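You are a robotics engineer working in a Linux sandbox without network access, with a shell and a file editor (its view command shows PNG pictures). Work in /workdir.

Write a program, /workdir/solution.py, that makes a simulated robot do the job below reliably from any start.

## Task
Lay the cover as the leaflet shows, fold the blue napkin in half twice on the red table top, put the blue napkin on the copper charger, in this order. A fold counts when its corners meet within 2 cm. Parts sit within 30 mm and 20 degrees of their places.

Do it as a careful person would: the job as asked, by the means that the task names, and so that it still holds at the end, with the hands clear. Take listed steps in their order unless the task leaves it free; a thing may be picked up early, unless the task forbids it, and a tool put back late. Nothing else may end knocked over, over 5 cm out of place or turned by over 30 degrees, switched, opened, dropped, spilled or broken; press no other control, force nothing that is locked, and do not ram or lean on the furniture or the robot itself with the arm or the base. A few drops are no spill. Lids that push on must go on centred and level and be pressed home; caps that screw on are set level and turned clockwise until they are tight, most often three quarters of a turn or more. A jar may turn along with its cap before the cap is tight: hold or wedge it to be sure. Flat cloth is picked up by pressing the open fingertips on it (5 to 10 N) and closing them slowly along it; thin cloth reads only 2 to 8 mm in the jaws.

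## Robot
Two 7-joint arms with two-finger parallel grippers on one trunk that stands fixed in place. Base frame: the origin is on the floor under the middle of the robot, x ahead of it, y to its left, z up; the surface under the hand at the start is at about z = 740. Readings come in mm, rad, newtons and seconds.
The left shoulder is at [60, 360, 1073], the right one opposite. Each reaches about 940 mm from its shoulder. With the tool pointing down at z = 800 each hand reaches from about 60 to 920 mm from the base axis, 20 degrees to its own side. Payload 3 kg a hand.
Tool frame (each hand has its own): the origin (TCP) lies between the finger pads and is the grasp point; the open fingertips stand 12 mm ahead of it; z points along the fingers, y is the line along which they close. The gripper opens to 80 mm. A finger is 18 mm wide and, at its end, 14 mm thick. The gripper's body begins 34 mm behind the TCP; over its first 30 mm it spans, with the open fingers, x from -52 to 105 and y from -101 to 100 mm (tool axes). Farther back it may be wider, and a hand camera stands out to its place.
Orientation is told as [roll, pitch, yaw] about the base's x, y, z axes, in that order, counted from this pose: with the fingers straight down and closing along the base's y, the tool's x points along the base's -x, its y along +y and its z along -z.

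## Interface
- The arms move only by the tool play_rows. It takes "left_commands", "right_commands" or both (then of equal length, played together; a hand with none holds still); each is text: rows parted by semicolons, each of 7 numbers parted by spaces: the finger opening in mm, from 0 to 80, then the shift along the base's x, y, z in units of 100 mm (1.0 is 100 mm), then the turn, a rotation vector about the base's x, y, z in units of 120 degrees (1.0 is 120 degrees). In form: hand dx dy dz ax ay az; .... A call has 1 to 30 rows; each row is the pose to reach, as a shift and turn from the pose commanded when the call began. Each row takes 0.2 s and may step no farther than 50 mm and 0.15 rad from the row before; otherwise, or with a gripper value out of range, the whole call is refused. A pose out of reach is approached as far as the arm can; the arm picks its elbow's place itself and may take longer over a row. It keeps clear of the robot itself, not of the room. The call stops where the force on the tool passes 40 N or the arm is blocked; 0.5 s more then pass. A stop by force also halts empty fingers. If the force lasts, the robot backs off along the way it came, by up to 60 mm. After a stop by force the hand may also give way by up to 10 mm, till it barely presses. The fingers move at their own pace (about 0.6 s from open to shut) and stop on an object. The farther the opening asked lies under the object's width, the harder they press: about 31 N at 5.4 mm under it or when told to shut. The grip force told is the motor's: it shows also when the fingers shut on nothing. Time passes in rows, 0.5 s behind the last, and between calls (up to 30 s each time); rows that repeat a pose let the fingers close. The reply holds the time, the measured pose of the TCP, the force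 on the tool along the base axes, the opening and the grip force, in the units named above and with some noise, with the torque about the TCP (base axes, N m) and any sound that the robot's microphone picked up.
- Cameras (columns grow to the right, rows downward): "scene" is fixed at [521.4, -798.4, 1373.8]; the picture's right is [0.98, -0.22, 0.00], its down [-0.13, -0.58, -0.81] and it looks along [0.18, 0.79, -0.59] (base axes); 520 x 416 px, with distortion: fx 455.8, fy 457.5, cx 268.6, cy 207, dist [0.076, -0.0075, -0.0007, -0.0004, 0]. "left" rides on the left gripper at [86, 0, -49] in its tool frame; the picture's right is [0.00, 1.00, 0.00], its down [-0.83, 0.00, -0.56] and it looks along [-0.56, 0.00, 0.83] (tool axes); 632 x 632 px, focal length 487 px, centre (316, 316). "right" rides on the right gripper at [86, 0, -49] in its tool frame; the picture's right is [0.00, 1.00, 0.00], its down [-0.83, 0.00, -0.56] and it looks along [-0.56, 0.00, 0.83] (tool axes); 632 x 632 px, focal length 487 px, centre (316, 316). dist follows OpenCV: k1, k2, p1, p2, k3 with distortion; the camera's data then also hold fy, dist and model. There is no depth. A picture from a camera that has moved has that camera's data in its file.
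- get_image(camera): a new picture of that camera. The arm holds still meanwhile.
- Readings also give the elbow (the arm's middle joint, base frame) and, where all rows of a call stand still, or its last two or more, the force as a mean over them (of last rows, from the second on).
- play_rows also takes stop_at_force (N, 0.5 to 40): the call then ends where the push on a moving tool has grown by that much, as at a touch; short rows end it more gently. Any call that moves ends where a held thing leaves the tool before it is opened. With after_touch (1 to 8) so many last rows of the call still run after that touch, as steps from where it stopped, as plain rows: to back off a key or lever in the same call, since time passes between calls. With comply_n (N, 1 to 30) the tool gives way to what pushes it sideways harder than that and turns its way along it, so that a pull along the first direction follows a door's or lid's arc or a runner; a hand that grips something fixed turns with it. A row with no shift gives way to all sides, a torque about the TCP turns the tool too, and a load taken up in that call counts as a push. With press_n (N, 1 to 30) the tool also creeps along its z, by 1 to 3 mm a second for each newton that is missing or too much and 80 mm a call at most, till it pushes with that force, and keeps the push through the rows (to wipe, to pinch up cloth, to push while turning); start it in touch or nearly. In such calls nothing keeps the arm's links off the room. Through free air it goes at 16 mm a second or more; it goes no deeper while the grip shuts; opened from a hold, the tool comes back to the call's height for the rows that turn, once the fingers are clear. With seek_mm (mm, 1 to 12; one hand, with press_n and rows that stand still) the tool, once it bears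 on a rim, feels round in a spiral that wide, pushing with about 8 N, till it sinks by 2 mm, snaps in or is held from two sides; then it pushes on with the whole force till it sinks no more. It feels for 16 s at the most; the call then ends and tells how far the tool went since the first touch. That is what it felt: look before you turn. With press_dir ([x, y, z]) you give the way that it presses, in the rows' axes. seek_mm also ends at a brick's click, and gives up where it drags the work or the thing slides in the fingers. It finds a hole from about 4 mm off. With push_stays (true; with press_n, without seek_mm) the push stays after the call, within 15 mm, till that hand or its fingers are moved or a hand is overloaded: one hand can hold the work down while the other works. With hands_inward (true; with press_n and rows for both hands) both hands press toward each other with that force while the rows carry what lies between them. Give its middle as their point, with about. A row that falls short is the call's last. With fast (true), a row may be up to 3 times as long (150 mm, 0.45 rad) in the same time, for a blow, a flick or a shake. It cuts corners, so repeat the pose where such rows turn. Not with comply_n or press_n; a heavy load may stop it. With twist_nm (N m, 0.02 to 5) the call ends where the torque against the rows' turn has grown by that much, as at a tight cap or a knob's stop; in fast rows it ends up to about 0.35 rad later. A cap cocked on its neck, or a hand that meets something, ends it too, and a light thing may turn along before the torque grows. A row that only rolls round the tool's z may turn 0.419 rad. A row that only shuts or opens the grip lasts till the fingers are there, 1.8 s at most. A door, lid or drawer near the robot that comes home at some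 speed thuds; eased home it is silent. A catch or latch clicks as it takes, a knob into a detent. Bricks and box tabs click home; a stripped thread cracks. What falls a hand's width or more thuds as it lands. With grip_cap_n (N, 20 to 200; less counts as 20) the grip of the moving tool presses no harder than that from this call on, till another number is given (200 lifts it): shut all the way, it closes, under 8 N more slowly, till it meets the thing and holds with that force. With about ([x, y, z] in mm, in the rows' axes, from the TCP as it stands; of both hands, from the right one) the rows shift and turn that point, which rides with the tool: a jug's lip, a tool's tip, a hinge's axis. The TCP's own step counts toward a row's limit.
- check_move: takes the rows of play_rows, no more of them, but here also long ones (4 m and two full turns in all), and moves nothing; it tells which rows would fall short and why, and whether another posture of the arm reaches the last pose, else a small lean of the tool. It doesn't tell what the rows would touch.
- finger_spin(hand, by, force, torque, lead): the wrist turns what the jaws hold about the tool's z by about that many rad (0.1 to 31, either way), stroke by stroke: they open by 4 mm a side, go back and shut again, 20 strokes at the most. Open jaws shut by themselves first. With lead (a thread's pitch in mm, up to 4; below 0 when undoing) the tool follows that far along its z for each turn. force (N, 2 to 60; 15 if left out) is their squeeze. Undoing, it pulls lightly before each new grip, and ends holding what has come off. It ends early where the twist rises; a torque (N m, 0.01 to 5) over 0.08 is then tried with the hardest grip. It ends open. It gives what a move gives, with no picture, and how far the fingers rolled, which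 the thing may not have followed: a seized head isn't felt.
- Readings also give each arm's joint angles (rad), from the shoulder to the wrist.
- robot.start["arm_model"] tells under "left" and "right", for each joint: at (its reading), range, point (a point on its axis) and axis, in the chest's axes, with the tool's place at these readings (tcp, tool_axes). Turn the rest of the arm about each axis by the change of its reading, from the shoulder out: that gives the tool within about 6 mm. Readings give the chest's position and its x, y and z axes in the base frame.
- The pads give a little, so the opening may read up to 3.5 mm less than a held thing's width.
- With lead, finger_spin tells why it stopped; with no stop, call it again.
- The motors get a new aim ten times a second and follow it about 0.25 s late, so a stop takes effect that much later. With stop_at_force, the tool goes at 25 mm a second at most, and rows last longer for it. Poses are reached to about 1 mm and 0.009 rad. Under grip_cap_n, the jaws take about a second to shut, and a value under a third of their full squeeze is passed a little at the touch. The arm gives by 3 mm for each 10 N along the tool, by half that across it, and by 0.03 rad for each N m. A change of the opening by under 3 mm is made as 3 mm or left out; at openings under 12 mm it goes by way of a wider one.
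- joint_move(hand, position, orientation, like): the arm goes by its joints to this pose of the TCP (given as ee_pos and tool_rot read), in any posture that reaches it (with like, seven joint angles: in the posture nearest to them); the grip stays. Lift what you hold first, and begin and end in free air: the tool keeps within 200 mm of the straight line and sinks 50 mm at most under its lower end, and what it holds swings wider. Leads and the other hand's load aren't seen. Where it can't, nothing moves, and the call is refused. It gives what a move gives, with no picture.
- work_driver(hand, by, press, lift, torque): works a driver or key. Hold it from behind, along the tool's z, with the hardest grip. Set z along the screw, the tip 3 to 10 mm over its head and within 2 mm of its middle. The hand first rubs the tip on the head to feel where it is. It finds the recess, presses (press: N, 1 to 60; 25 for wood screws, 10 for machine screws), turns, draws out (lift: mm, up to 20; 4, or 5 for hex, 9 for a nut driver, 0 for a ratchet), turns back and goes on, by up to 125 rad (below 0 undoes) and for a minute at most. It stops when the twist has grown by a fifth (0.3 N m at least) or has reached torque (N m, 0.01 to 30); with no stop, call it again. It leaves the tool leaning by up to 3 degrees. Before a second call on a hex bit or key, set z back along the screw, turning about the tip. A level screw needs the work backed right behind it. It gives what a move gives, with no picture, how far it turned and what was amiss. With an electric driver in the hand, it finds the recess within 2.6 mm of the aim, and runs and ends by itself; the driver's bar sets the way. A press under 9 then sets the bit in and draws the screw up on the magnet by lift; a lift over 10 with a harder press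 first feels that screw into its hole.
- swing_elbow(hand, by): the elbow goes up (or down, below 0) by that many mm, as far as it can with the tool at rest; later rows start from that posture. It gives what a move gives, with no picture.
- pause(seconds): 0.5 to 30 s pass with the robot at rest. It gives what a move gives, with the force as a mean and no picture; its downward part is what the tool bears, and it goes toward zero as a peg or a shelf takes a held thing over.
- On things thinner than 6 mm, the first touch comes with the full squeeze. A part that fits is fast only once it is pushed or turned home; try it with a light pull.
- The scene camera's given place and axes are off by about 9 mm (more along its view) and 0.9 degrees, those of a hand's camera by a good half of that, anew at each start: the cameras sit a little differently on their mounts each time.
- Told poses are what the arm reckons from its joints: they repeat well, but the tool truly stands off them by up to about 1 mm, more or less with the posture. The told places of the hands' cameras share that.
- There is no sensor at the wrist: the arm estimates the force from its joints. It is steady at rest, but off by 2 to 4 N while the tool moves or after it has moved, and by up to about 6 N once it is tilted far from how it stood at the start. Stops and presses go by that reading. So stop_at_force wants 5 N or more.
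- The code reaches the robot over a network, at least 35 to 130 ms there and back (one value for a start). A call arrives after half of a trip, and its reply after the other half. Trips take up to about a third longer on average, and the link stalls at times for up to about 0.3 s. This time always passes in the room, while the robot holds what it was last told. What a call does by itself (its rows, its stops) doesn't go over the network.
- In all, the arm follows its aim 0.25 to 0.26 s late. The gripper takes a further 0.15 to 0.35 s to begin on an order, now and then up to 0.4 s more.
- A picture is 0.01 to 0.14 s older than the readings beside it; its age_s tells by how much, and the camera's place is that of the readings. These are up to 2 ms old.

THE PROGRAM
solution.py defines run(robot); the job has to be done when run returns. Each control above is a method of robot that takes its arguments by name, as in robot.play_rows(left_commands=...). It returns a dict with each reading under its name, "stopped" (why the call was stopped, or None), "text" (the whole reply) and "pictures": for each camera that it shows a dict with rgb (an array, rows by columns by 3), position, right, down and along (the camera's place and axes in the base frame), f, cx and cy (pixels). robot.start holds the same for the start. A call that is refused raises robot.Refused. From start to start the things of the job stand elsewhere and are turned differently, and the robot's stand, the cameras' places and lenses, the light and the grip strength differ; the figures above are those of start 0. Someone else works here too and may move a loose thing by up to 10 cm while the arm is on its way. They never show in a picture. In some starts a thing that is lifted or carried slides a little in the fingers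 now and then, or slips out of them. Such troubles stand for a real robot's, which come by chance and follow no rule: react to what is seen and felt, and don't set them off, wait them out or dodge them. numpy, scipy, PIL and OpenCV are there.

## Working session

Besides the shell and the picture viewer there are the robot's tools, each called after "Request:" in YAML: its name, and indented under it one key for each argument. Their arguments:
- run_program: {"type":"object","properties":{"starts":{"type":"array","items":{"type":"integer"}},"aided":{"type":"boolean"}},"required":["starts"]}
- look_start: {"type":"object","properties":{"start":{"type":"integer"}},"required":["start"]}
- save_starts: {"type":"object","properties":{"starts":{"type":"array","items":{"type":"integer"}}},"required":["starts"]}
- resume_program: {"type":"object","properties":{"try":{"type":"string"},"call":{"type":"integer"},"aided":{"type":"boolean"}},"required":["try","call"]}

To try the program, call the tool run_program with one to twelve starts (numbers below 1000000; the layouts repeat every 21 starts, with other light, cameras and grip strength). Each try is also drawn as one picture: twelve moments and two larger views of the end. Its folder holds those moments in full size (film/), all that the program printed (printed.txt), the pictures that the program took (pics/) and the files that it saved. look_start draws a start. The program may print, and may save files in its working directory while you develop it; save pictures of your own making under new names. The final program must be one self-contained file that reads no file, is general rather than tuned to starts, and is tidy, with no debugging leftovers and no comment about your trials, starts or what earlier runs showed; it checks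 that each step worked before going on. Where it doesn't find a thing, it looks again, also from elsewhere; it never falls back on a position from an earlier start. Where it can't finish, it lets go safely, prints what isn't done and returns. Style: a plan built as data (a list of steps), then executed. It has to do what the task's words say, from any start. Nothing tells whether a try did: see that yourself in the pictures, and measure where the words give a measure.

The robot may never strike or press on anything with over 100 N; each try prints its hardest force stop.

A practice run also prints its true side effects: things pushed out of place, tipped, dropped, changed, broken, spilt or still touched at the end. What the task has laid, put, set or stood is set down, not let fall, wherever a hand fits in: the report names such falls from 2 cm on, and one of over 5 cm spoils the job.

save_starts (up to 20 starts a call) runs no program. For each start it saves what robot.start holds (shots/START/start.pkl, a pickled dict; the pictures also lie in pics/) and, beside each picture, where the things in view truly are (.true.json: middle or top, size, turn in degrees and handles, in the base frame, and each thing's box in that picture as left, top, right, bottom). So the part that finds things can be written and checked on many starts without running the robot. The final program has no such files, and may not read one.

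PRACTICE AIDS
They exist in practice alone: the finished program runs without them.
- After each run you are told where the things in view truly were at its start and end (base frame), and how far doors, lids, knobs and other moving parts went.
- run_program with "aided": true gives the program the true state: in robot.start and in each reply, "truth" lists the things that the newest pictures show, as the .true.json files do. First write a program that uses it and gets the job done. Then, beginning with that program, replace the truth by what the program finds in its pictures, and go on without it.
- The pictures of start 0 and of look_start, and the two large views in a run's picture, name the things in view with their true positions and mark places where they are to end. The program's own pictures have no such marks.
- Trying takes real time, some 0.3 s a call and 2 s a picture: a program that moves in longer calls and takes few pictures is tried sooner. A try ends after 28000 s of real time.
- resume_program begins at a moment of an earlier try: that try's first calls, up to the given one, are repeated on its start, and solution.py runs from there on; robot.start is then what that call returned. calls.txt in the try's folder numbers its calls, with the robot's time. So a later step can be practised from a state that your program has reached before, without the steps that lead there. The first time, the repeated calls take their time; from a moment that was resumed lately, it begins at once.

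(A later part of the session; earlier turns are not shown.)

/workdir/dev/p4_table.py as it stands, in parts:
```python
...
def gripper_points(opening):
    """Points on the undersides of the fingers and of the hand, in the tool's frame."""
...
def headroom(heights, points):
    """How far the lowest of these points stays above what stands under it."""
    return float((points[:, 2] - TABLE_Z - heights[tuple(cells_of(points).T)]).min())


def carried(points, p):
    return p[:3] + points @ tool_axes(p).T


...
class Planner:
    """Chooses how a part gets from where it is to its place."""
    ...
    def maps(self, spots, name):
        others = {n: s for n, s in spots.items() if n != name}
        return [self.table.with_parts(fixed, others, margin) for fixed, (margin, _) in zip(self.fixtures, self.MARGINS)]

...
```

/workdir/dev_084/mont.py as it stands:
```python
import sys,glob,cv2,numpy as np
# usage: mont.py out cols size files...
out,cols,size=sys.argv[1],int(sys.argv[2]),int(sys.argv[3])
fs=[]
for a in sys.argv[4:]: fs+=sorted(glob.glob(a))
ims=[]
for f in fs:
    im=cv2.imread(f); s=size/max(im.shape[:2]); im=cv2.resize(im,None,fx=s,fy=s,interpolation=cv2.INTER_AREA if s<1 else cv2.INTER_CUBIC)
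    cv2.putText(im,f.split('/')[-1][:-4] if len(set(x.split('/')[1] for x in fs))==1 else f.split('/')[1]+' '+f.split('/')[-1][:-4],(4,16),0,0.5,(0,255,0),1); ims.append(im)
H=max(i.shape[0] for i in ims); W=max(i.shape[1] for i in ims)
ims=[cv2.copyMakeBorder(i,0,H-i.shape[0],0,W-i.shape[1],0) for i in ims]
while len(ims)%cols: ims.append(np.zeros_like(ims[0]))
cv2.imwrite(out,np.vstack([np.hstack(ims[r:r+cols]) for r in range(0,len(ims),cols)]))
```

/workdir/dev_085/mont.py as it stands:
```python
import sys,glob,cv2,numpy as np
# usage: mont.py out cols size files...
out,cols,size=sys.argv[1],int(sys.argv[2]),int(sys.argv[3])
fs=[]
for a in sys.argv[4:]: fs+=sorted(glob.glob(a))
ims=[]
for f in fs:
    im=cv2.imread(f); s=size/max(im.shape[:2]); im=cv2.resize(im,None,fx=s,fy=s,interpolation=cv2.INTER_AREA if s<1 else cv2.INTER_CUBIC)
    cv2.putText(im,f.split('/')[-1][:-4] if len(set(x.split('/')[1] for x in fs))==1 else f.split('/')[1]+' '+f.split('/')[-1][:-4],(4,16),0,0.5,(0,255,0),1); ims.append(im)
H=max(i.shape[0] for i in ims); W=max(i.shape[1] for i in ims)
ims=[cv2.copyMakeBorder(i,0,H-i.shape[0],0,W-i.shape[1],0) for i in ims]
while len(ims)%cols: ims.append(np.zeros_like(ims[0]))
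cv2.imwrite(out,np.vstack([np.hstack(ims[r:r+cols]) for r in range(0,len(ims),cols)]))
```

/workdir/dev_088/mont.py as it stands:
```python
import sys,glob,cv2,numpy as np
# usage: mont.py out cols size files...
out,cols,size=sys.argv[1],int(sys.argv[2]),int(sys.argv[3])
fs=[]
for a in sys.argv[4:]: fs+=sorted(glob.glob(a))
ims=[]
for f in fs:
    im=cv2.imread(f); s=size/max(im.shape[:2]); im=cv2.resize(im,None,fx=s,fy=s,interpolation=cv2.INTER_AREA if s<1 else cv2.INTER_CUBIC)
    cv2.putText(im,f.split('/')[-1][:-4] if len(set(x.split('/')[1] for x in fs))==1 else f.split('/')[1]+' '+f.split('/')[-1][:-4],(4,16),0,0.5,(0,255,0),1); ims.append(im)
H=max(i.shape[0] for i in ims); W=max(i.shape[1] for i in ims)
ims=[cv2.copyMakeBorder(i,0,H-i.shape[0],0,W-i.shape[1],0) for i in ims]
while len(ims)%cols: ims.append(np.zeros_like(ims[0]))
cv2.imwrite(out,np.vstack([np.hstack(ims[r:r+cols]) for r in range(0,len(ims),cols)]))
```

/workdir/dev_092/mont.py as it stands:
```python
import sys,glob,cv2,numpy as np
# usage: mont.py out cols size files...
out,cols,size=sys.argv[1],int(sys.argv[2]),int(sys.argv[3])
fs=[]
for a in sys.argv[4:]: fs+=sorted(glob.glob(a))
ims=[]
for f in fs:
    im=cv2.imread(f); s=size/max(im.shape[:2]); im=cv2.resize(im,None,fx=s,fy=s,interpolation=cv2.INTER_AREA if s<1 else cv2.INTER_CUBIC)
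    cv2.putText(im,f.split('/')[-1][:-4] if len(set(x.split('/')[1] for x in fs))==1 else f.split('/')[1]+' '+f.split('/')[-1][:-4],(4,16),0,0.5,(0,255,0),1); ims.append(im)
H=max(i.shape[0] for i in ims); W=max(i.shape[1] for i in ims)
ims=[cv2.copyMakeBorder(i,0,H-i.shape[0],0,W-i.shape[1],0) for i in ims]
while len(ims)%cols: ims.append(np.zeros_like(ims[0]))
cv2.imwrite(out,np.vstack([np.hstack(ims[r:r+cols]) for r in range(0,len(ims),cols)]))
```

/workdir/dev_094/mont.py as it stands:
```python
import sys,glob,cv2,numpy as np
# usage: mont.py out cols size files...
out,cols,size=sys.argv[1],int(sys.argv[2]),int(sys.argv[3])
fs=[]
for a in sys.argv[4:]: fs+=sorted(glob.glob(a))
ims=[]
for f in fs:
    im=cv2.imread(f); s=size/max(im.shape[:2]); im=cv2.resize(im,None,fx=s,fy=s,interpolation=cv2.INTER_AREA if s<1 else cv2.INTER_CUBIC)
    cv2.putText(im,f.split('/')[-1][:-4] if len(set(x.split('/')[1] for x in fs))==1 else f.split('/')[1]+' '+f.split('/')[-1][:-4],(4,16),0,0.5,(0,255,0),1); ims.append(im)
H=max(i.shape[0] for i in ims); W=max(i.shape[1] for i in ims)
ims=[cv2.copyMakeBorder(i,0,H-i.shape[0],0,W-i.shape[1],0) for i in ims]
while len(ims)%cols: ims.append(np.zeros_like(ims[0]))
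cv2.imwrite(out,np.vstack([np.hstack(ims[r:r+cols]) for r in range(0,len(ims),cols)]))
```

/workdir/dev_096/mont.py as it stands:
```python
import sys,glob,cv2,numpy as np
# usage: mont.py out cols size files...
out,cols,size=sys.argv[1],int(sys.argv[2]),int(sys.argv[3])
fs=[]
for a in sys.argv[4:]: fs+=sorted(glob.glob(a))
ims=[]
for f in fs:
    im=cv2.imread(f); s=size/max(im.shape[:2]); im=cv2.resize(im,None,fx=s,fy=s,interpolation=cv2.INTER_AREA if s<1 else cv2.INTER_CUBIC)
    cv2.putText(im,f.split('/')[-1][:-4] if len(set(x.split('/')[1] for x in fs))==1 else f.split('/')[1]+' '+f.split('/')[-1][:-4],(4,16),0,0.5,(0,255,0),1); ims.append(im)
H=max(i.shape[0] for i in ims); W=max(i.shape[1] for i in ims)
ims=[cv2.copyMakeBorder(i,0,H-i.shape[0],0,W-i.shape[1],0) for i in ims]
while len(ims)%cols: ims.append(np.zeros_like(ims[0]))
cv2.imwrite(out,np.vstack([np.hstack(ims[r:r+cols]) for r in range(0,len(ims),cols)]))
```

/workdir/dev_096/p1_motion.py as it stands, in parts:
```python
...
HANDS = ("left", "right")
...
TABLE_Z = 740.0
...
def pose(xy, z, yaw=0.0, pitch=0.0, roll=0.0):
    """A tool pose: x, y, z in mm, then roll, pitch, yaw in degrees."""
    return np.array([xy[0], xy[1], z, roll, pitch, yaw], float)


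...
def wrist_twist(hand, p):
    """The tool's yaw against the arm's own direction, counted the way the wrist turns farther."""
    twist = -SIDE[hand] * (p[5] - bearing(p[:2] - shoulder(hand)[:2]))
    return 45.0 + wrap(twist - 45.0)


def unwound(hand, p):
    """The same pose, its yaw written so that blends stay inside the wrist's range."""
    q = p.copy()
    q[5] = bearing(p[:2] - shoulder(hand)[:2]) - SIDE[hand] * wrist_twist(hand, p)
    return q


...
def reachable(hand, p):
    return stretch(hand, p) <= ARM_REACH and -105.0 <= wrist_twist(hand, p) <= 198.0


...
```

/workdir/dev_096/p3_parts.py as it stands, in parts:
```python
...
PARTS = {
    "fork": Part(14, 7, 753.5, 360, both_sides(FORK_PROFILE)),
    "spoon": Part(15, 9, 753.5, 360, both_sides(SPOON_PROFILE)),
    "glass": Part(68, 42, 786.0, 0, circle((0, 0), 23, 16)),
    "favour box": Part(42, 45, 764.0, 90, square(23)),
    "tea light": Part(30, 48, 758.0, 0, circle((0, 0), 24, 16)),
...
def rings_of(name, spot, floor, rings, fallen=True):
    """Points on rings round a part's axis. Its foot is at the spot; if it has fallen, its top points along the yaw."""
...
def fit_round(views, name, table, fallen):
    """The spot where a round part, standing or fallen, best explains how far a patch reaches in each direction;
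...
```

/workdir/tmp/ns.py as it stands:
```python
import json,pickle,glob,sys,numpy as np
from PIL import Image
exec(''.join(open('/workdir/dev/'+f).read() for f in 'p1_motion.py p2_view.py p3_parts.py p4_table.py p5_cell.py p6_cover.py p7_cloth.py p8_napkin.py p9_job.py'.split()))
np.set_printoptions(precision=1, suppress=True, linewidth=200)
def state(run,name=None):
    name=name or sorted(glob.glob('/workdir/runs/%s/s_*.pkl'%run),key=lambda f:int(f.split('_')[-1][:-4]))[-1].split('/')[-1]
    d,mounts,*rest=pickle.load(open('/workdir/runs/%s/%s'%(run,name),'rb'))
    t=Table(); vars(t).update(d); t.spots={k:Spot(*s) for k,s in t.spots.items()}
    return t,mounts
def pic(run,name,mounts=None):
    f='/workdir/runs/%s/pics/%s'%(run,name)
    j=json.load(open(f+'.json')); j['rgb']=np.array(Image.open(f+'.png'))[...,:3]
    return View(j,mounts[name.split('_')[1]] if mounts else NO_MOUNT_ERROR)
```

View /workdir/tmp/a.png

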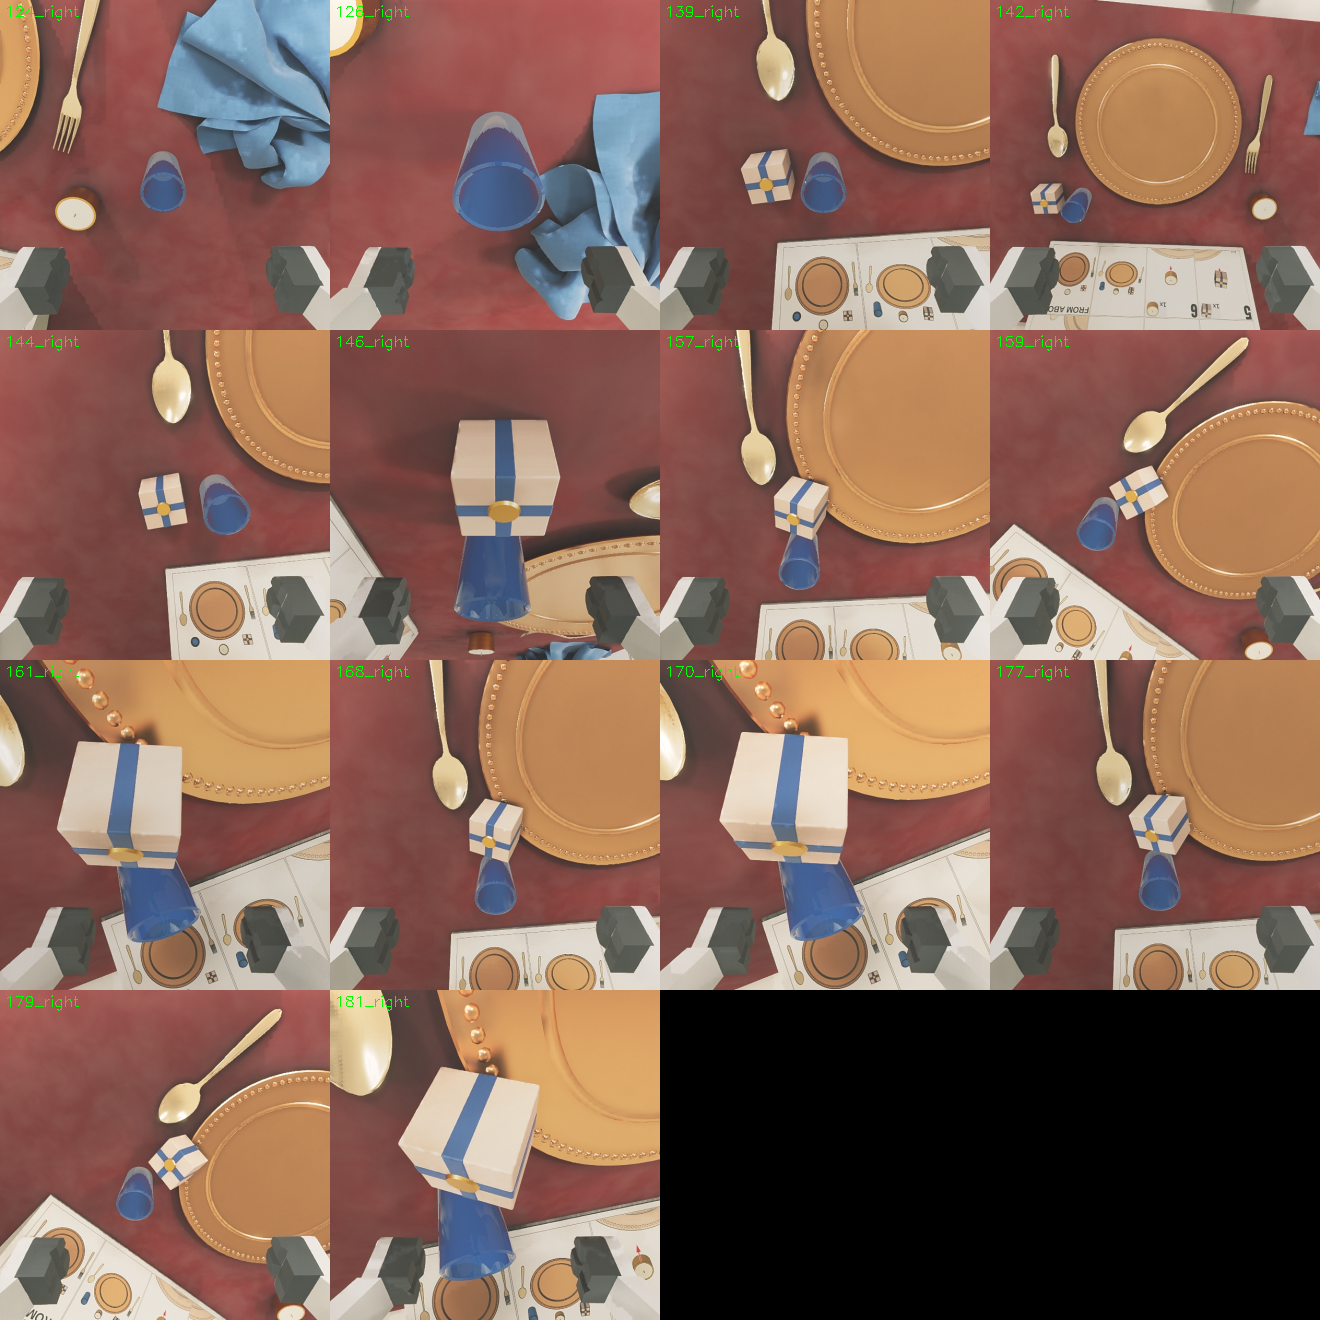

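```bash
cd /workdir; sed -n 80,250p dev/p3_parts.py
```

```text
        return np.where(round_blue < -0.17, on_copper, on_table)

    green, blue = view.green, view.blue
    bright = above(view.light, 1.15 * np.median(view.light[~view.off_table()]), 8.0)
    return {
        "gold": gold,
        "pale": lambda: above(green, -0.32) * above(-blue, -0.02) * bright,
        "white": lambda: above(green, -0.15) * above(blue, -0.22, 0.02) * above(-blue, -0.07) * bright * (view.cutlery == 0),
        "paper": lambda: above(green, -0.1) * above(blue, -0.08) * above(-blue, -0.09, 0.02) * bright,
        "bluish": lambda: above(green, -0.12) * above(blue, 0.05),
        "cobalt": lambda: above(green, -0.12) * np.maximum(above(blue, 0.28), above(blue, 0.15) * (1 - bright)),
    }[name]()


def placed(points, spot):
    """Points of a part's own frame, where they lie on the table."""
    return spot.xy + np.asarray(points) @ np.array([heading(spot.yaw), heading(spot.yaw + 90)])


def outline_in(view, name, spot):
    return view.project(with_z(placed(PARTS[name].outline, spot), PATTERNS[name].z))


def match_pattern(view, name):
    """The spot where the view shows most of a part's pattern, and how much of it."""
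    marks, symmetry, chart = PATTERNS[name].marks, PARTS[name].symmetry, Chart(view, PATTERNS[name].z)
    layers = {c: chart.draw(colour(view, c)) * chart.seen for c in {mark.colour for mark in marks}}
    smooth = {c: cv2.GaussianBlur(layer, (0, 0), 1.4) for c, layer in layers.items()}
    reach = int(max(np.linalg.norm(mark.points, axis=1).max() for mark in marks) / 2) + 2
    best = (-math.inf, None)
    for yaw in np.arange(0, max(symmetry, 1), 10 if symmetry < 360 else 5):
        kernels = {c: np.zeros((2 * reach + 1,) * 2, np.float32) for c in layers}
        for mark in marks:
            cells = np.rint(placed(mark.points / 2, Spot(reach, yaw))).astype(int)
            np.add.at(kernels[mark.colour], tuple(cells.T), mark.weight / len(cells))
        score = sum(cv2.filter2D(smooth[c][::2, ::2], -1, kernels[c], borderType=cv2.BORDER_CONSTANT) for c in layers)
        cell = np.unravel_index(score.argmax(), score.shape)
        if score[cell] > best[0]:
            best = (score[cell], np.array([*(chart.origin + 2 * np.array(cell)), yaw]))

    def share(x, images):
        return sum(m.weight * chart.value(images[m.colour], placed(m.points, Spot(x[:2], x[2]))).mean() for m in marks)

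    simplex = best[1] + np.vstack([np.zeros(3), 2.0 * np.eye(3)])
    x = optimize.minimize(lambda x: -share(x, smooth), best[1], method="Nelder-Mead",
                          options={"initial_simplex": simplex, "xatol": 0.1, "fatol": 1e-3}).x
    spot = Spot(x[:2], wrap(x[2], symmetry) if symmetry else 0.0)
    in_view = chart.value(chart.seen, placed(np.vstack([mark.points for mark in marks]), spot)).mean() > 0.93
    return spot, share(x, layers) * in_view


def cloth_mask(view):
    return (view.green > -0.06) & (view.green + view.blue > 0.08) & (view.blue > -0.01) & (view.blue < 0.33)


def glass_mask(view, table):
    """Blue or colourless pixels, but for those of the floor and of the napkin, whose blue is greener."""
    ground = view.ground(np.moveaxis(np.indices(view.shape)[::-1], 0, 2), TABLE_Z)
    hue, mask = view.blue - view.green, (view.green > -0.27) & (view.blue > -0.07)
    by_napkin = grown(largest(table.cloth), 20)[tuple(np.moveaxis(cells_of(ground), 2, 0))]
    if (by_napkin & cloth_mask(view)).sum() > 5000:
        mask &= ~morph(by_napkin & (hue < np.median(hue[by_napkin & cloth_mask(view)]) + 0.1), cv2.MORPH_CLOSE, 5)
    return mask if table.edge is None else mask & ((table.local(ground)[..., 0] > 3) | (view.blue > 0.15))


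def fit_glass(view, near, table):
    """The middle of an upright glass whose outline fits the blue patch near that point, or None."""
    chart = Chart(view, TABLE_Z + PARTS["glass"].height, near - 110, near + 110)
    body = morph(chart.mask(glass_mask(view, table)), cv2.MORPH_OPEN, 5)
    outlines = [o for o in blobs(body, 800) if cv2.pointPolygonTest(o, (110, 110), False) > 0]
    if not outlines:
        return None
    points = chart.place(outlines[0])
    radii, heights = np.linspace(*ROUND["glass"], 15).T
    shrink = (view.at[2] - chart.z) / (view.at[2] - TABLE_Z - heights)

    def outside(centre):
        middles = view.at[:2] + (centre - view.at[:2]) * shrink[:, None]
        return (np.linalg.norm(points[:, None] - middles, axis=2) - radii * shrink).min(axis=1)

    away = heading(bearing(near - view.at[:2]))
    fits = [optimize.least_squares(outside, near + d * away, loss="cauchy", f_scale=1.5) for d in (0, 15, 30)]
    fit = min(fits, key=lambda f: f.cost)
    return Spot(fit.x, 0.0) if (np.abs(fit.fun) < 3).sum() > 80 else None


def find_part(view, name, table):
    """Where the view shows a part, whole and the right way up, or None."""
    spot, share = match_pattern(view, name)
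    if share < PATTERNS[name].least:
        return None
    if name in LOOKALIKES and share < 0.9:
        other, other_share = match_pattern(view, LOOKALIKES[name])
        if other_share > share and length(other.xy - spot.xy) < 12:
            return None
    if name == "glass":
        spot = fit_glass(view, spot.xy, table)
    return spot if spot and view.clear(outline_in(view, name, spot)).all() else None


def rings_of(name, spot, floor, rings, fallen=True):
    """Points on rings round a part's axis. Its foot is at the spot; if it has fallen, its top points along the yaw."""
    (foot, _), (top, height) = ROUND[name]
    along = with_z(heading(spot.yaw), (top - foot) / height) if fallen else np.array([0.0, 0.0, 1.0])
    across = with_z(heading(spot.yaw + 90), 0.0)
    points = [up * along + circle((0, 0), radius) @ [across, np.cross(along, across)] for radius, up in rings]
    return with_z(spot.xy, floor + foot * fallen) + np.vstack(points)


def round_patches(view, name, table):
    """Outlines and places of patches that may be the glass, through which copper shines, or the tea light's wax."""
    if name == "glass":
        pixels = np.moveaxis(np.indices(view.shape)[::-1], 0, 2)
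        copper = np.linalg.norm(view.ground(pixels, CHARGER_RIM_Z) - table.charger, axis=2) < CHARGER_RADIUS - 6
        mask = glass_mask(view, table)
        if copper.any():
            mask |= copper & (view.blue > 0.5 * np.percentile(view.blue[copper], 20))
    else:
        mask = colour(view, "white") > 0.5
    taken = table.heights(12.0, without=(name,)) > 20
    for outline in blobs(morph(mask, cv2.MORPH_OPEN, 5), 200):
        xy, (u, v) = view.ground(outline.mean(axis=0), TABLE_Z + 24), outline.mean(axis=0).astype(int)
        if (view.clear(outline).all() and not taken[tuple(cells_of(xy))] and table.on_top(xy + (20, 0), 10)
                and (name != "glass" or view.blue[v - 8:v + 9, u - 8:u + 9].mean() > 0.02)):
            yield outline, xy


def fit_round(views, name, table, fallen):
    """The spot where a round part, standing or fallen, best explains how far a patch reaches in each direction;
    or None."""
    rings, directions, fits = ROUND[name] if name == "glass" else [WAX], circle((0, 0), 1.0).T, []
    for view, (outline, xy) in ((view, patch) for view in views for patch in round_patches(view, name, table)):
        floor, scale = TABLE_Z + table.charger_height(xy), length(with_z(xy, TABLE_Z) - view.at) / view.f

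        def misfit(x):
            pixels = view.project(rings_of(name, Spot(x[:2], x[2]), floor, rings, fallen))
            return scale * ((pixels @ directions).max(axis=0) - (outline @ directions).max(axis=0) - 0.5)

        for yaw in range(0, 360, 60 if fallen else 360):
            fit = optimize.least_squares(misfit, [*(xy - 30 * heading(yaw)), yaw])
            if name == "glass" or (view.at[:2] - xy) @ heading(fit.x[2]) > 60:
                fits.append((fit.fun.std() + abs(fit.fun.mean()) / 2, Spot(fit.x[:2], fit.x[2] * fallen)))
    error, spot = min(fits, key=lambda fit: fit[0], default=(math.inf, None))
    return spot if error < 1.7 else None


def surely_fallen(views, name, table):
    """Whether two views agree on how a round part lies."""
    spots = filter(None, (fit_round([view], name, table, fallen=True) for view in views))
    return any(length(a.xy - b.xy) < 8 and abs(wrap(a.yaw - b.yaw)) < 10 for a, b in itertools.combinations(spots, 2))


def find_leaning(views, name, table):
    """The rough spot of a part that leans on the charger's rim, where its top shows askew in every view; or None."""
    matches = sorted((match_pattern(view, name) for view in views), key=lambda match: -match[1])
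    spots = [spot for spot, share in matches if share > 0.6 and length(spot.xy - table.charger) < CHARGER_RADIUS + 48]
    places = [spot.xy for spot in spots if length(spot.xy - spots[0].xy) < 35]
    return Spot(np.mean(places, axis=0), spots[0].yaw) if len(places) > 1 else None


def still_there(view, name, spot):
    """Whether a close view, which may show only some of a part, shows it at that spot."""
    points = np.linspace((-80, 0), (80, 0), 33) if PARTS[name].symmetry == 360 else circle((0, 0), 13, 12)
    sideways = np.linspace(-9, 9, 7)[:, None, None] * [0, 1]
    pixels = view.project(with_z(placed(points + sideways, spot), PATTERNS[name].z))
    seen = view.clear(pixels).all(axis=0)
    covered = view.sample(view.off_table() * (1.0 - view.cutlery), pixels).max(axis=0) > 0.5
    return seen.sum() < len(points) / 4 or covered[seen].mean() > 0.85
```

```bash
cd /workdir; python3 dev/mont.py tmp/a.png 4 330 $(ls runs/098_start10538/pics/*.png | awk -F/ '{split($NF,a,"_"); if (a[1]>=186) print}' | head -12); python3 dev/mont.py tmp/b.png 4 330 $(ls runs/098_start10531/pics/*.png | awk -F/ '{split($NF,a,"_"); if (a[1]>=55) print}' | head -20)
```

```text
(no output)
```

View /workdir/tmp/a.png

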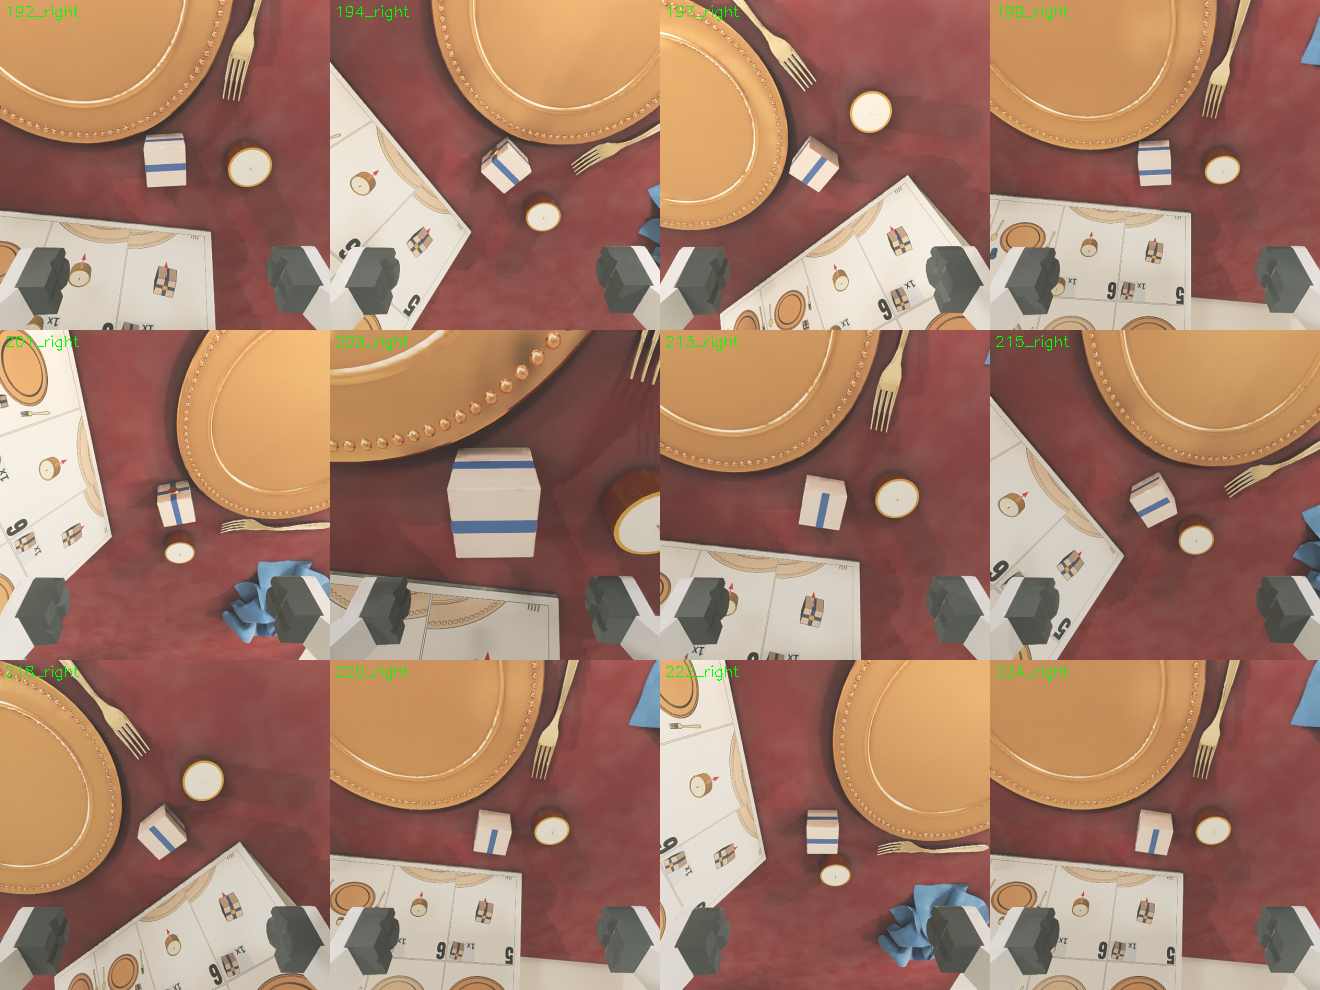

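View /workdir/tmp/b.png

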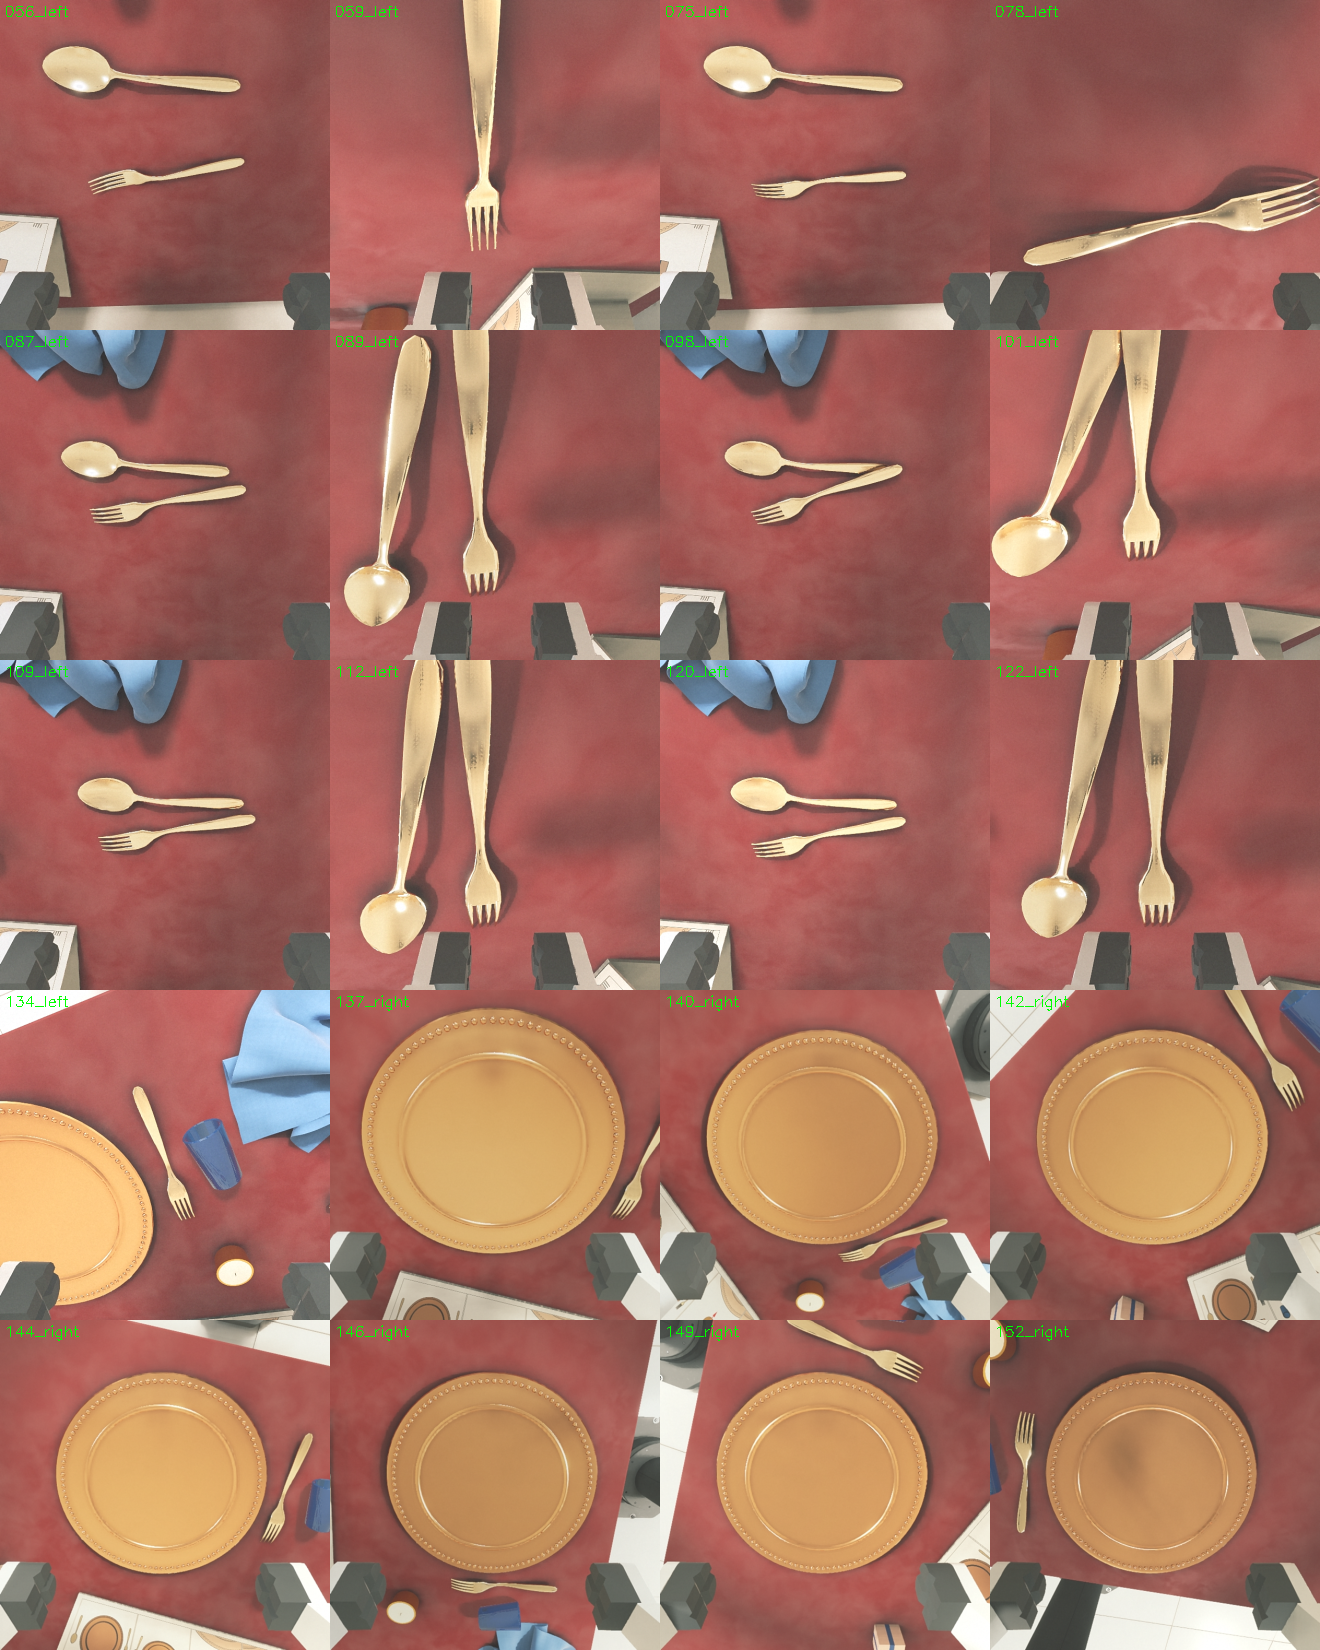

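```bash
cd /workdir; sed -n 22,75p runs/098_start10531/q.txt | awk '{print}' | sed -E 's/\], \[[-0-9., ]+\]\)/]/g' | cut -c1-130; ls runs/098_start10531/film; python3 dev/mont.py tmp/a.png 3 440 $(ls runs/098_start10531/film/*.png | sed -n 3,8p)
```

```text
40 63 ([430, 431, 1050, 0, 0, 0] ([430, -429, 1050, 0, 0, 0] 
41 65 ([430, 430, 1050, 0, 0, 0] ([627, -186, 1143, 0, 15, 10] 
43 73 ([431, 430, 1050, 0, 0, 0] ([431, -429, 1050, 0, 0, 0] 
44 76 ([782, 292, 948, 0, 0, -3] ([431, -429, 1050, 0, 0, 0] 
46 84 ([872, 285, 822, 7, -10, -83] ([431, -429, 1050, 0, 0, 0] 
48 88 ([873, 284, 757, 7, -10, -83] ([431, -429, 1050, 0, 0, 0] 
49 89 ([873, 284, 758, 7, -10, -83] ([431, -429, 1050, 0, 0, 0] 
50 90 ([872, 284, 774, 7, -10, -83] ([431, -429, 1050, 0, 0, 0] 
51 94 ([629, 14, 843, 0, -10, 0] ([431, -429, 1050, 0, 0, 0] 
52 97 ([630, 13, 794, 0, -10, 0] ([431, -429, 1050, 0, 0, 0] stopped in row 13 (left hand):
53 99 ([630, 13, 793, 0, -10, 0] ([431, -429, 1050, 0, 0, 0] stopped in row 3 (left hand): 
54 104 ([872, 285, 774, 7, -9, -83] ([431, -429, 1050, 0, 0, 0] 
55 105 ([872, 285, 774, 7, -9, -83] ([431, -429, 1050, 0, 0, 0] 
56 106 ([872, 285, 774, 7, -9, -83] ([431, -429, 1050, 0, 0, 0] 
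57 107 ([872, 284, 817, 7, -9, -83] ([431, -429, 1050, 0, 0, 0] 
58 111 ([784, 290, 946, 0, 0, -3] ([431, -429, 1050, 0, 0, 0] 
60 120 ([889, 295, 822, 0, 20, -185] ([431, -429, 1050, 0, 0, 0] 
62 122 ([889, 295, 822, 0, 20, -185] ([431, -429, 1050, 0, 0, 0] 
63 124 ([889, 294, 779, 0, 20, -185] ([431, -429, 1050, 0, 0, 0] 
64 127 ([889, 295, 758, 0, 20, -185] ([431, -429, 1050, 0, 0, 0] stopped in row 8 (left hand): 
65 131 ([814, 300, 758, 0, 20, -185] ([431, -429, 1050, 0, 0, 0] 
66 132 ([813, 300, 822, 0, 20, -185] ([431, -429, 1050, 0, 0, 0] 
67 138 ([756, 294, 959, 0, 10, -3] ([431, -429, 1050, 0, 0, 0] 
69 144 ([809, 288, 821, 7, 0, -81] ([431, -429, 1050, 0, 0, 0] 
71 148 ([809, 289, 756, 7, 0, -81] ([431, -429, 1050, 0, 0, 0] 
72 149 ([809, 289, 757, 7, 0, -81] ([431, -429, 1050, 0, 0, 0] 
73 151 ([809, 289, 757, 7, 0, -81] ([431, -429, 1050, 0, 0, 0] 
74 152 ([810, 289, 759, 7, 0, -81] ([431, -429, 1050, 0, 0, 0] 
75 153 ([808, 289, 819, 7, 0, -81] ([431, -429, 1050, 0, 0, 0] 
76 157 ([758, 292, 959, 0, 10, -3] ([431, -429, 1050, 0, 0, 0] 
78 165 ([802, 274, 822, 7, -10, -71] ([431, -429, 1050, 0, 0, 0] 
80 169 ([802, 275, 757, 7, -10, -71] ([431, -429, 1050, 0, 0, 0] 
81 170 ([803, 275, 762, 7, -10, -71] ([431, -429, 1050, 0, 0, 0] 
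82 172 ([803, 275, 762, 7, -10, -71] ([431, -429, 1050, 0, 0, 0] 
83 173 ([804, 275, 762, 7, -10, -71] ([431, -429, 1050, 0, 0, 0] 
84 175 ([802, 275, 818, 7, -10, -71] ([431, -429, 1050, 0, 0, 0] 
85 178 ([752, 278, 959, 0, 10, -4] ([431, -429, 1050, 0, 0, 0] 
87 185 ([802, 282, 821, 7, 0, -83] ([431, -429, 1050, 0, 0, 0] 
89 188 ([802, 282, 756, 7, 0, -83] ([431, -429, 1050, 0, 0, 0] 
90 189 ([802, 282, 757, 7, 0, -83] ([431, -429, 1050, 0, 0, 0] 
91 191 ([802, 282, 757, 7, 0, -83] ([431, -429, 1050, 0, 0, 0] 
92 192 ([802, 282, 756, 7, 0, -83] ([431, -429, 1050, 0, 0, 0] 
93 194 ([802, 283, 818, 7, 0, -83] ([431, -429, 1050, 0, 0, 0] 
94 197 ([751, 286, 960, 0, 10, -3] ([431, -429, 1050, 0, 0, 0] 
96 203 ([808, 280, 819, 0, 0, -80] ([431, -429, 1050, 0, 0, 0] 
98 207 ([808, 281, 754, 0, 0, -80] ([431, -429, 1050, 0, 0, 0] 
99 208 ([808, 281, 753, 0, 0, -80] ([431, -429, 1050, 0, 0, 0] 
100 209 ([808, 281, 785, 0, 0, -80] ([431, -429, 1050, 0, 0, 0] 
101 213 ([630, 13, 838, 0, 0, 0] ([431, -429, 1050, 0, 0, 0] 
102 216 ([630, 13, 790, 0, 0, 0] ([431, -429, 1050, 0, 0, 0] stopped in row 12 (left hand):
103 218 ([629, 13, 753, 0, 0, 0] ([431, -429, 1050, 0, 0, 0] 
104 220 ([629, 13, 753, 0, 0, 0] ([431, -429, 1050, 0, 0, 0] 
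105 221 ([629, 13, 819, 0, 0, 0] ([431, -429, 1050, 0, 0, 0] 
106 223 ([581, 30, 960, 0, 10, -19] ([431, -429, 1050, 0, 0, 0] 
00_0s.png
01_21s.png
02_41s.png
03_65s.png
04_90s.png
05_111s.png
06_139s.png
07_165s.png
08_197s.png
09_251s.png
10_306s.png
11_353s.png
```

View /workdir/tmp/a.png

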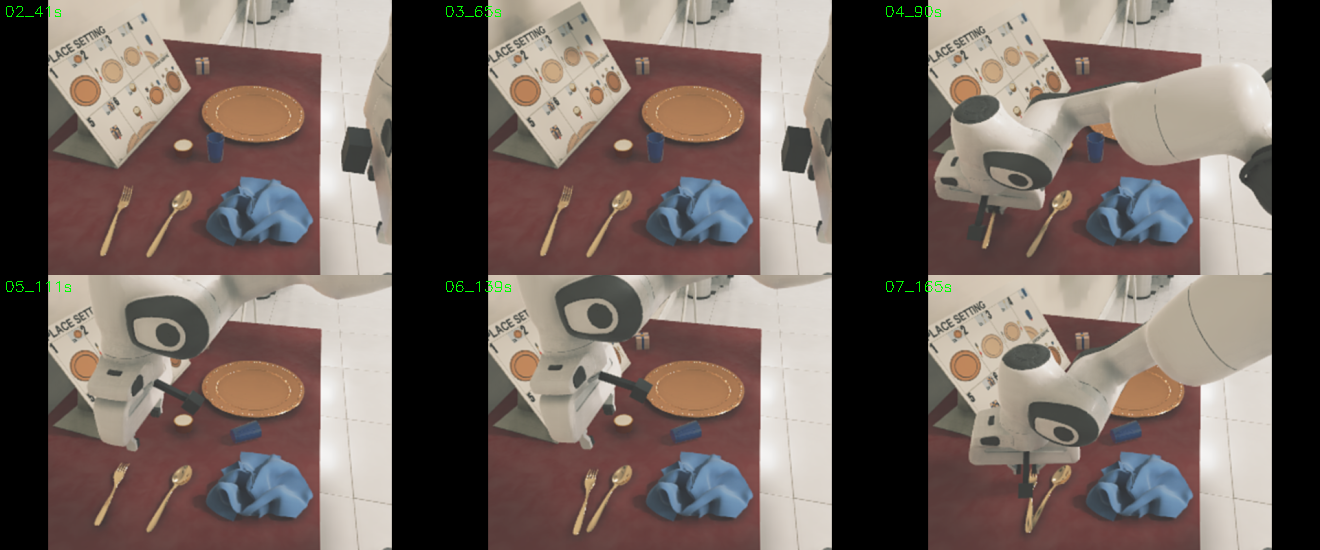

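```bash
cd /workdir; cat > tmp/t18.py <<'E'
exec(open('/workdir/tmp/ns.py').read())
t,m=state('098_start10531','s_140.pkl')
print(t.spots)
fs=sorted(glob.glob('/workdir/runs/098_start10531/pics/*.png'))[-4:]
views=[pic('098_start10531',f.split('/')[-1][:-4],m) for f in fs]
fallen=fit_round(views,'glass',t,True); print(fallen)
P=Planner(t); name='glass'; part=PARTS[name]
heights=P.maps(t.spots,name)[2]
floor=TABLE_Z
grip = rings_of(name, fallen, floor, [(0.0, part.grip_z - TABLE_Z)])[0]; print(grip)
rooms = (heights, t.heights(3.0, without=(name,), cloth_height=0.0), t.heights(3.0, without=(name,'fork'), cloth_height=0.0))
for (first,last),hand in itertools.product(P.TIPPINGS[name],HANDS):
    pick = unwound(hand, pose(grip[:2], grip[2] + 2, fallen.yaw + 180 * (last > 0), first))
    print(first,last,hand,reachable(hand,pick),int(wrist_twist(hand,pick)),[[ [round(headroom(r,carried(g,pick)),1) for g in gripper_points(o)] for o in (66.,54.)] for r in rooms])
E
python3 tmp/t18.py; cat > tmp/t19.py <<'E'
import glob,re,collections
C=collections.Counter()
for f in sorted(glob.glob('/workdir/runs/09[2-8]_*/log.txt')):
    L=open(f).read().split('\n')
    try: Q=[l for l in open(f.replace('log','q'))]
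    except: continue
    rows=[]
    for l in Q:
        m=re.match(r'(\d+) (\d+) \(\[([^\]]*)\], \[[^\]]*\]\) \(\[([^\]]*)\]',l)
        rows.append((int(m[2]),eval(m[3]),eval(m[4])))
    for i,l in enumerate(L):
        m=re.match(r'  (\d+) (fork|spoon) (left|right) c(\d+)',l)
        if not m: continue
        T=int(m[1]); k=1 if m[3]=='left' else 2
        p=next((r[k] for r in rows if T<=r[0]<T+16 and r[k][2]<775),None)
        if p is None: continue
        nxt=L[i+1]
        res='ok'
        if 'STOP' in nxt: res='stop:'+('left tool' if 'left the tool' in nxt else 'other')
        elif nxt.startswith('moving'): res=nxt.split(': ')[1][:25]
        C[(m[2],abs(p[3])>3,res)]+=1
        if res!='ok': print(f.split('/')[-2],l[:70],p,res)
for k in sorted(C): print(k,C[k])
E
python3 tmp/t19.py
```

```text
{'spoon': Spot(xy=array([762.8, 271.3]), yaw=np.float64(-97.80656792125808)), 'tea light': Spot(xy=array([798.,  51.]), yaw=0.0), 'favour box': Spot(xy=array([ 868. , -408.6]), yaw=np.float64(19.7203989825572)), 'fork': Spot(xy=array([624. ,  13.6]), yaw=np.float64(-0.03953318011559759))}
Spot(xy=array([668.1,  73.9]), yaw=np.float64(190.8902288531633))
[623.   65.2 760.4]
44 -40 left True 141 [[[-27.5, -10.4], [-27.5, -10.4]], [[-6.5, -0.4], [5.0, -0.4]], [[7.5, 9.6], [7.5, 9.6]]]
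44 -40 right True 153 [[[-27.5, -10.4], [-27.5, -10.4]], [[-6.5, -0.4], [5.0, -0.4]], [[7.5, 9.6], [7.5, 9.6]]]
38 -40 left True 141 [[[-27.6, -5.5], [-27.6, -5.5]], [[-6.6, 6.3], [6.0, 6.3]], [[7.4, 14.5], [7.4, 14.5]]]
38 -40 right True 153 [[[-27.6, -5.5], [-27.6, -5.5]], [[-6.6, 6.3], [6.0, 6.3]], [[7.4, 14.5], [7.4, 14.5]]]
-20 62 left True -38 [[[-27.0, 8.4], [-27.0, 8.4]], [[-6.0, 18.4], [8.0, 18.4]], [[8.0, 18.4], [8.0, 18.4]]]
-20 62 right True -26 [[[-27.0, 8.4], [-27.0, 8.4]], [[-6.0, 18.4], [8.0, 18.4]], [[8.0, 18.4], [8.0, 18.4]]]
-12 66 left True -38 [[[-26.2, 14.0], [-26.2, 14.0]], [[-5.2, 33.8], [8.8, 33.8]], [[8.8, 33.8], [8.8, 33.8]]]
-12 66 right True -26 [[[-26.2, 14.0], [-26.2, 14.0]], [[-5.2, 33.8], [8.8, 33.8]], [[8.8, 33.8], [8.8, 33.8]]]
30 -42 left True 141 [[[-27.5, 0.8], [-27.5, 0.8]], [[-6.5, 15.3], [7.3, 15.3]], [[7.5, 20.8], [7.5, 20.8]]]
30 -42 right True 153 [[[-27.5, 0.8], [-27.5, 0.8]], [[-6.5, 15.3], [7.3, 15.3]], [[7.5, 20.8], [7.5, 20.8]]]
092_start8005   70 fork left c57 [798, 270, -74]->[630, 14, 0] lift [32, 32, 58, 58, (798, 270, 754, 0, 0, -74) it is not in the fingers
092_start8006   205 spoon right c44 [673, 82, 0]->[630, -359, 0] lift [32, 32, 32, 3 (673, 82, 753, 0, 0, 0) stop:left tool
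092_start8008   76 fork left c83 [858, 373, -95]->[631, 114, 0] lift [18, 22, 32, 47 (858, 372, 757, 7, 0, -95) stop:left tool
092_start8012   170 spoon left c79 [775, 302, -94]->[610, 60, 0] lift [18, 46, 59, 5 (774, 302, 755, 0, 10, -94) stop:left tool
093_start8013   101 fork left c106 [804, 238, -84]->[631, 14, 0] lift [18, 46, 46, 8 (804, 238, 754, 0, -10, -84) stop:left tool
093_start8014   116 spoon left c87 [764, 247, -101]->[570, 60, 0] lift [18, 18, 60,  (764, 247, 753, 0, 0, -101) it is not in the fingers
093_start8014   179 spoon right c74 [572, 64, 0]->[629, -360, 0] lift [33, 33, 33, 3 (572, 65, 756, 7, 0, 0) stop:left tool
093_start8015   103 fork left c64 [824, 236, -72]->[631, -87, 0] lift [18, 18, 32, 3 (824, 236, 754, 0, 0, -72) it is not in the fingers
093_start8016   146 spoon left c179 [824, 366, -65]->[630, -259, 0] lift [18, 18, 18 (816, 382, 756, 0, -20, -65) stop:left tool
093_start8016   311 spoon right c85 [571, -276, -31]->[630, -259, 0] lift [18, 18, 1 (571, -276, 754, 0, 0, -31) it is not in the fingers
093_start8018   170 spoon right c60 [630, -39, 2]->[629, -460, 0] lift [32, 33, 33,  (629, -38, 756, 7, 0, 2) stop:left tool
094_start9001   140 spoon right c74 [571, 62, 0]->[630, -358, 0] lift [33, 33, 33, 3 (571, 63, 758, 7, 0, 1) it is not in the fingers
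094_start9001   157 spoon right c150 [648, 64, -2]->[630, -358, 0] lift [86, 33, 33, (629, 64, 759, 7, -20, -2) stop:left tool
094_start9003   141 spoon left c178 [826, 366, -62]->[630, -258, 0] lift [18, 18, 18 (817, 382, 757, 0, -20, -62) stop:left tool
094_start9008   144 spoon left c78 [761, 303, -83]->[610, 60, 0] lift [26, 57, 59, 5 (761, 303, 754, 0, 10, -83) stop:left tool
096_start9014   211 spoon right c52 [691, 60, 1]->[629, -361, 0] lift [32, 32, 32, 3 (691, 61, 759, 0, 0, 1) the fingers met something
096_start9019   156 spoon right c62 [594, 64, 0]->[630, -359, 0] lift [86, 32, 33, 3 (594, 63, 759, 7, 0, 0) it is not in the fingers
098_start10531   76 fork left c138 [872, 284, -83]->[629, 13, 0] lift [18, 32, 32, 46 (873, 284, 757, 7, -10, -83) something is in the way a
098_start10531   138 fork left c103 [808, 289, -81]->[629, 13, 0] lift [32, 32, 34, 4 (809, 289, 756, 7, 0, -81) it is not in the fingers
098_start10531   157 fork left c159 [797, 286, -71]->[629, 13, 0] lift [32, 32, 33, 7 (802, 275, 757, 7, -10, -71) it is not in the fingers
098_start10531   178 fork left c115 [801, 283, -83]->[629, 13, 0] lift [32, 32, 46, 8 (802, 282, 756, 7, 0, -83) it is not in the fingers
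098_start10534   132 spoon left c79 [763, 246, -100]->[570, 60, 0] lift [18, 18, 33,  (763, 247, 756, 0, -10, -100) it is not in the fingers
098_start10534   155 spoon left c90 [778, 155, -96]->[570, 60, 0] lift [30, 33, 86, 8 (778, 155, 754, 0, -10, -96) stop:left tool
098_start10537   72 fork left c72 [819, 238, -72]->[629, 14, 0] lift [32, 32, 84, 84, (819, 238, 754, 0, 0, -72) stop:left tool
098_start10539   164 spoon right c62 [571, 62, 0]->[630, -360, 0] lift [33, 33, 33, 3 (571, 63, 766, 7, 0, 1) the fingers met something
098_start10540   73 fork left c72 [847, 333, -72]->[630, 15, 0] lift [18, 18, 32, 84, (847, 332, 754, 0, 0, -72) it is not in the fingers
('fork', False, 'it is not in the fingers') 3
('fork', False, 'ok') 38
('fork', False, 'stop:left tool') 2
('fork', True, 'it is not in the fingers') 3
('fork', True, 'ok') 23
('fork', True, 'something is in the way a') 1
('fork', True, 'stop:left tool') 1
('spoon', False, 'it is not in the fingers') 3
('spoon', False, 'ok') 65
('spoon', False, 'stop:left tool') 6
('spoon', False, 'the fingers met something') 1
('spoon', True, 'it is not in the fingers') 2
('spoon', True, 'ok') 46
('spoon', True, 'stop:left tool') 3
('spoon', True, 'the fingers met something') 1
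```

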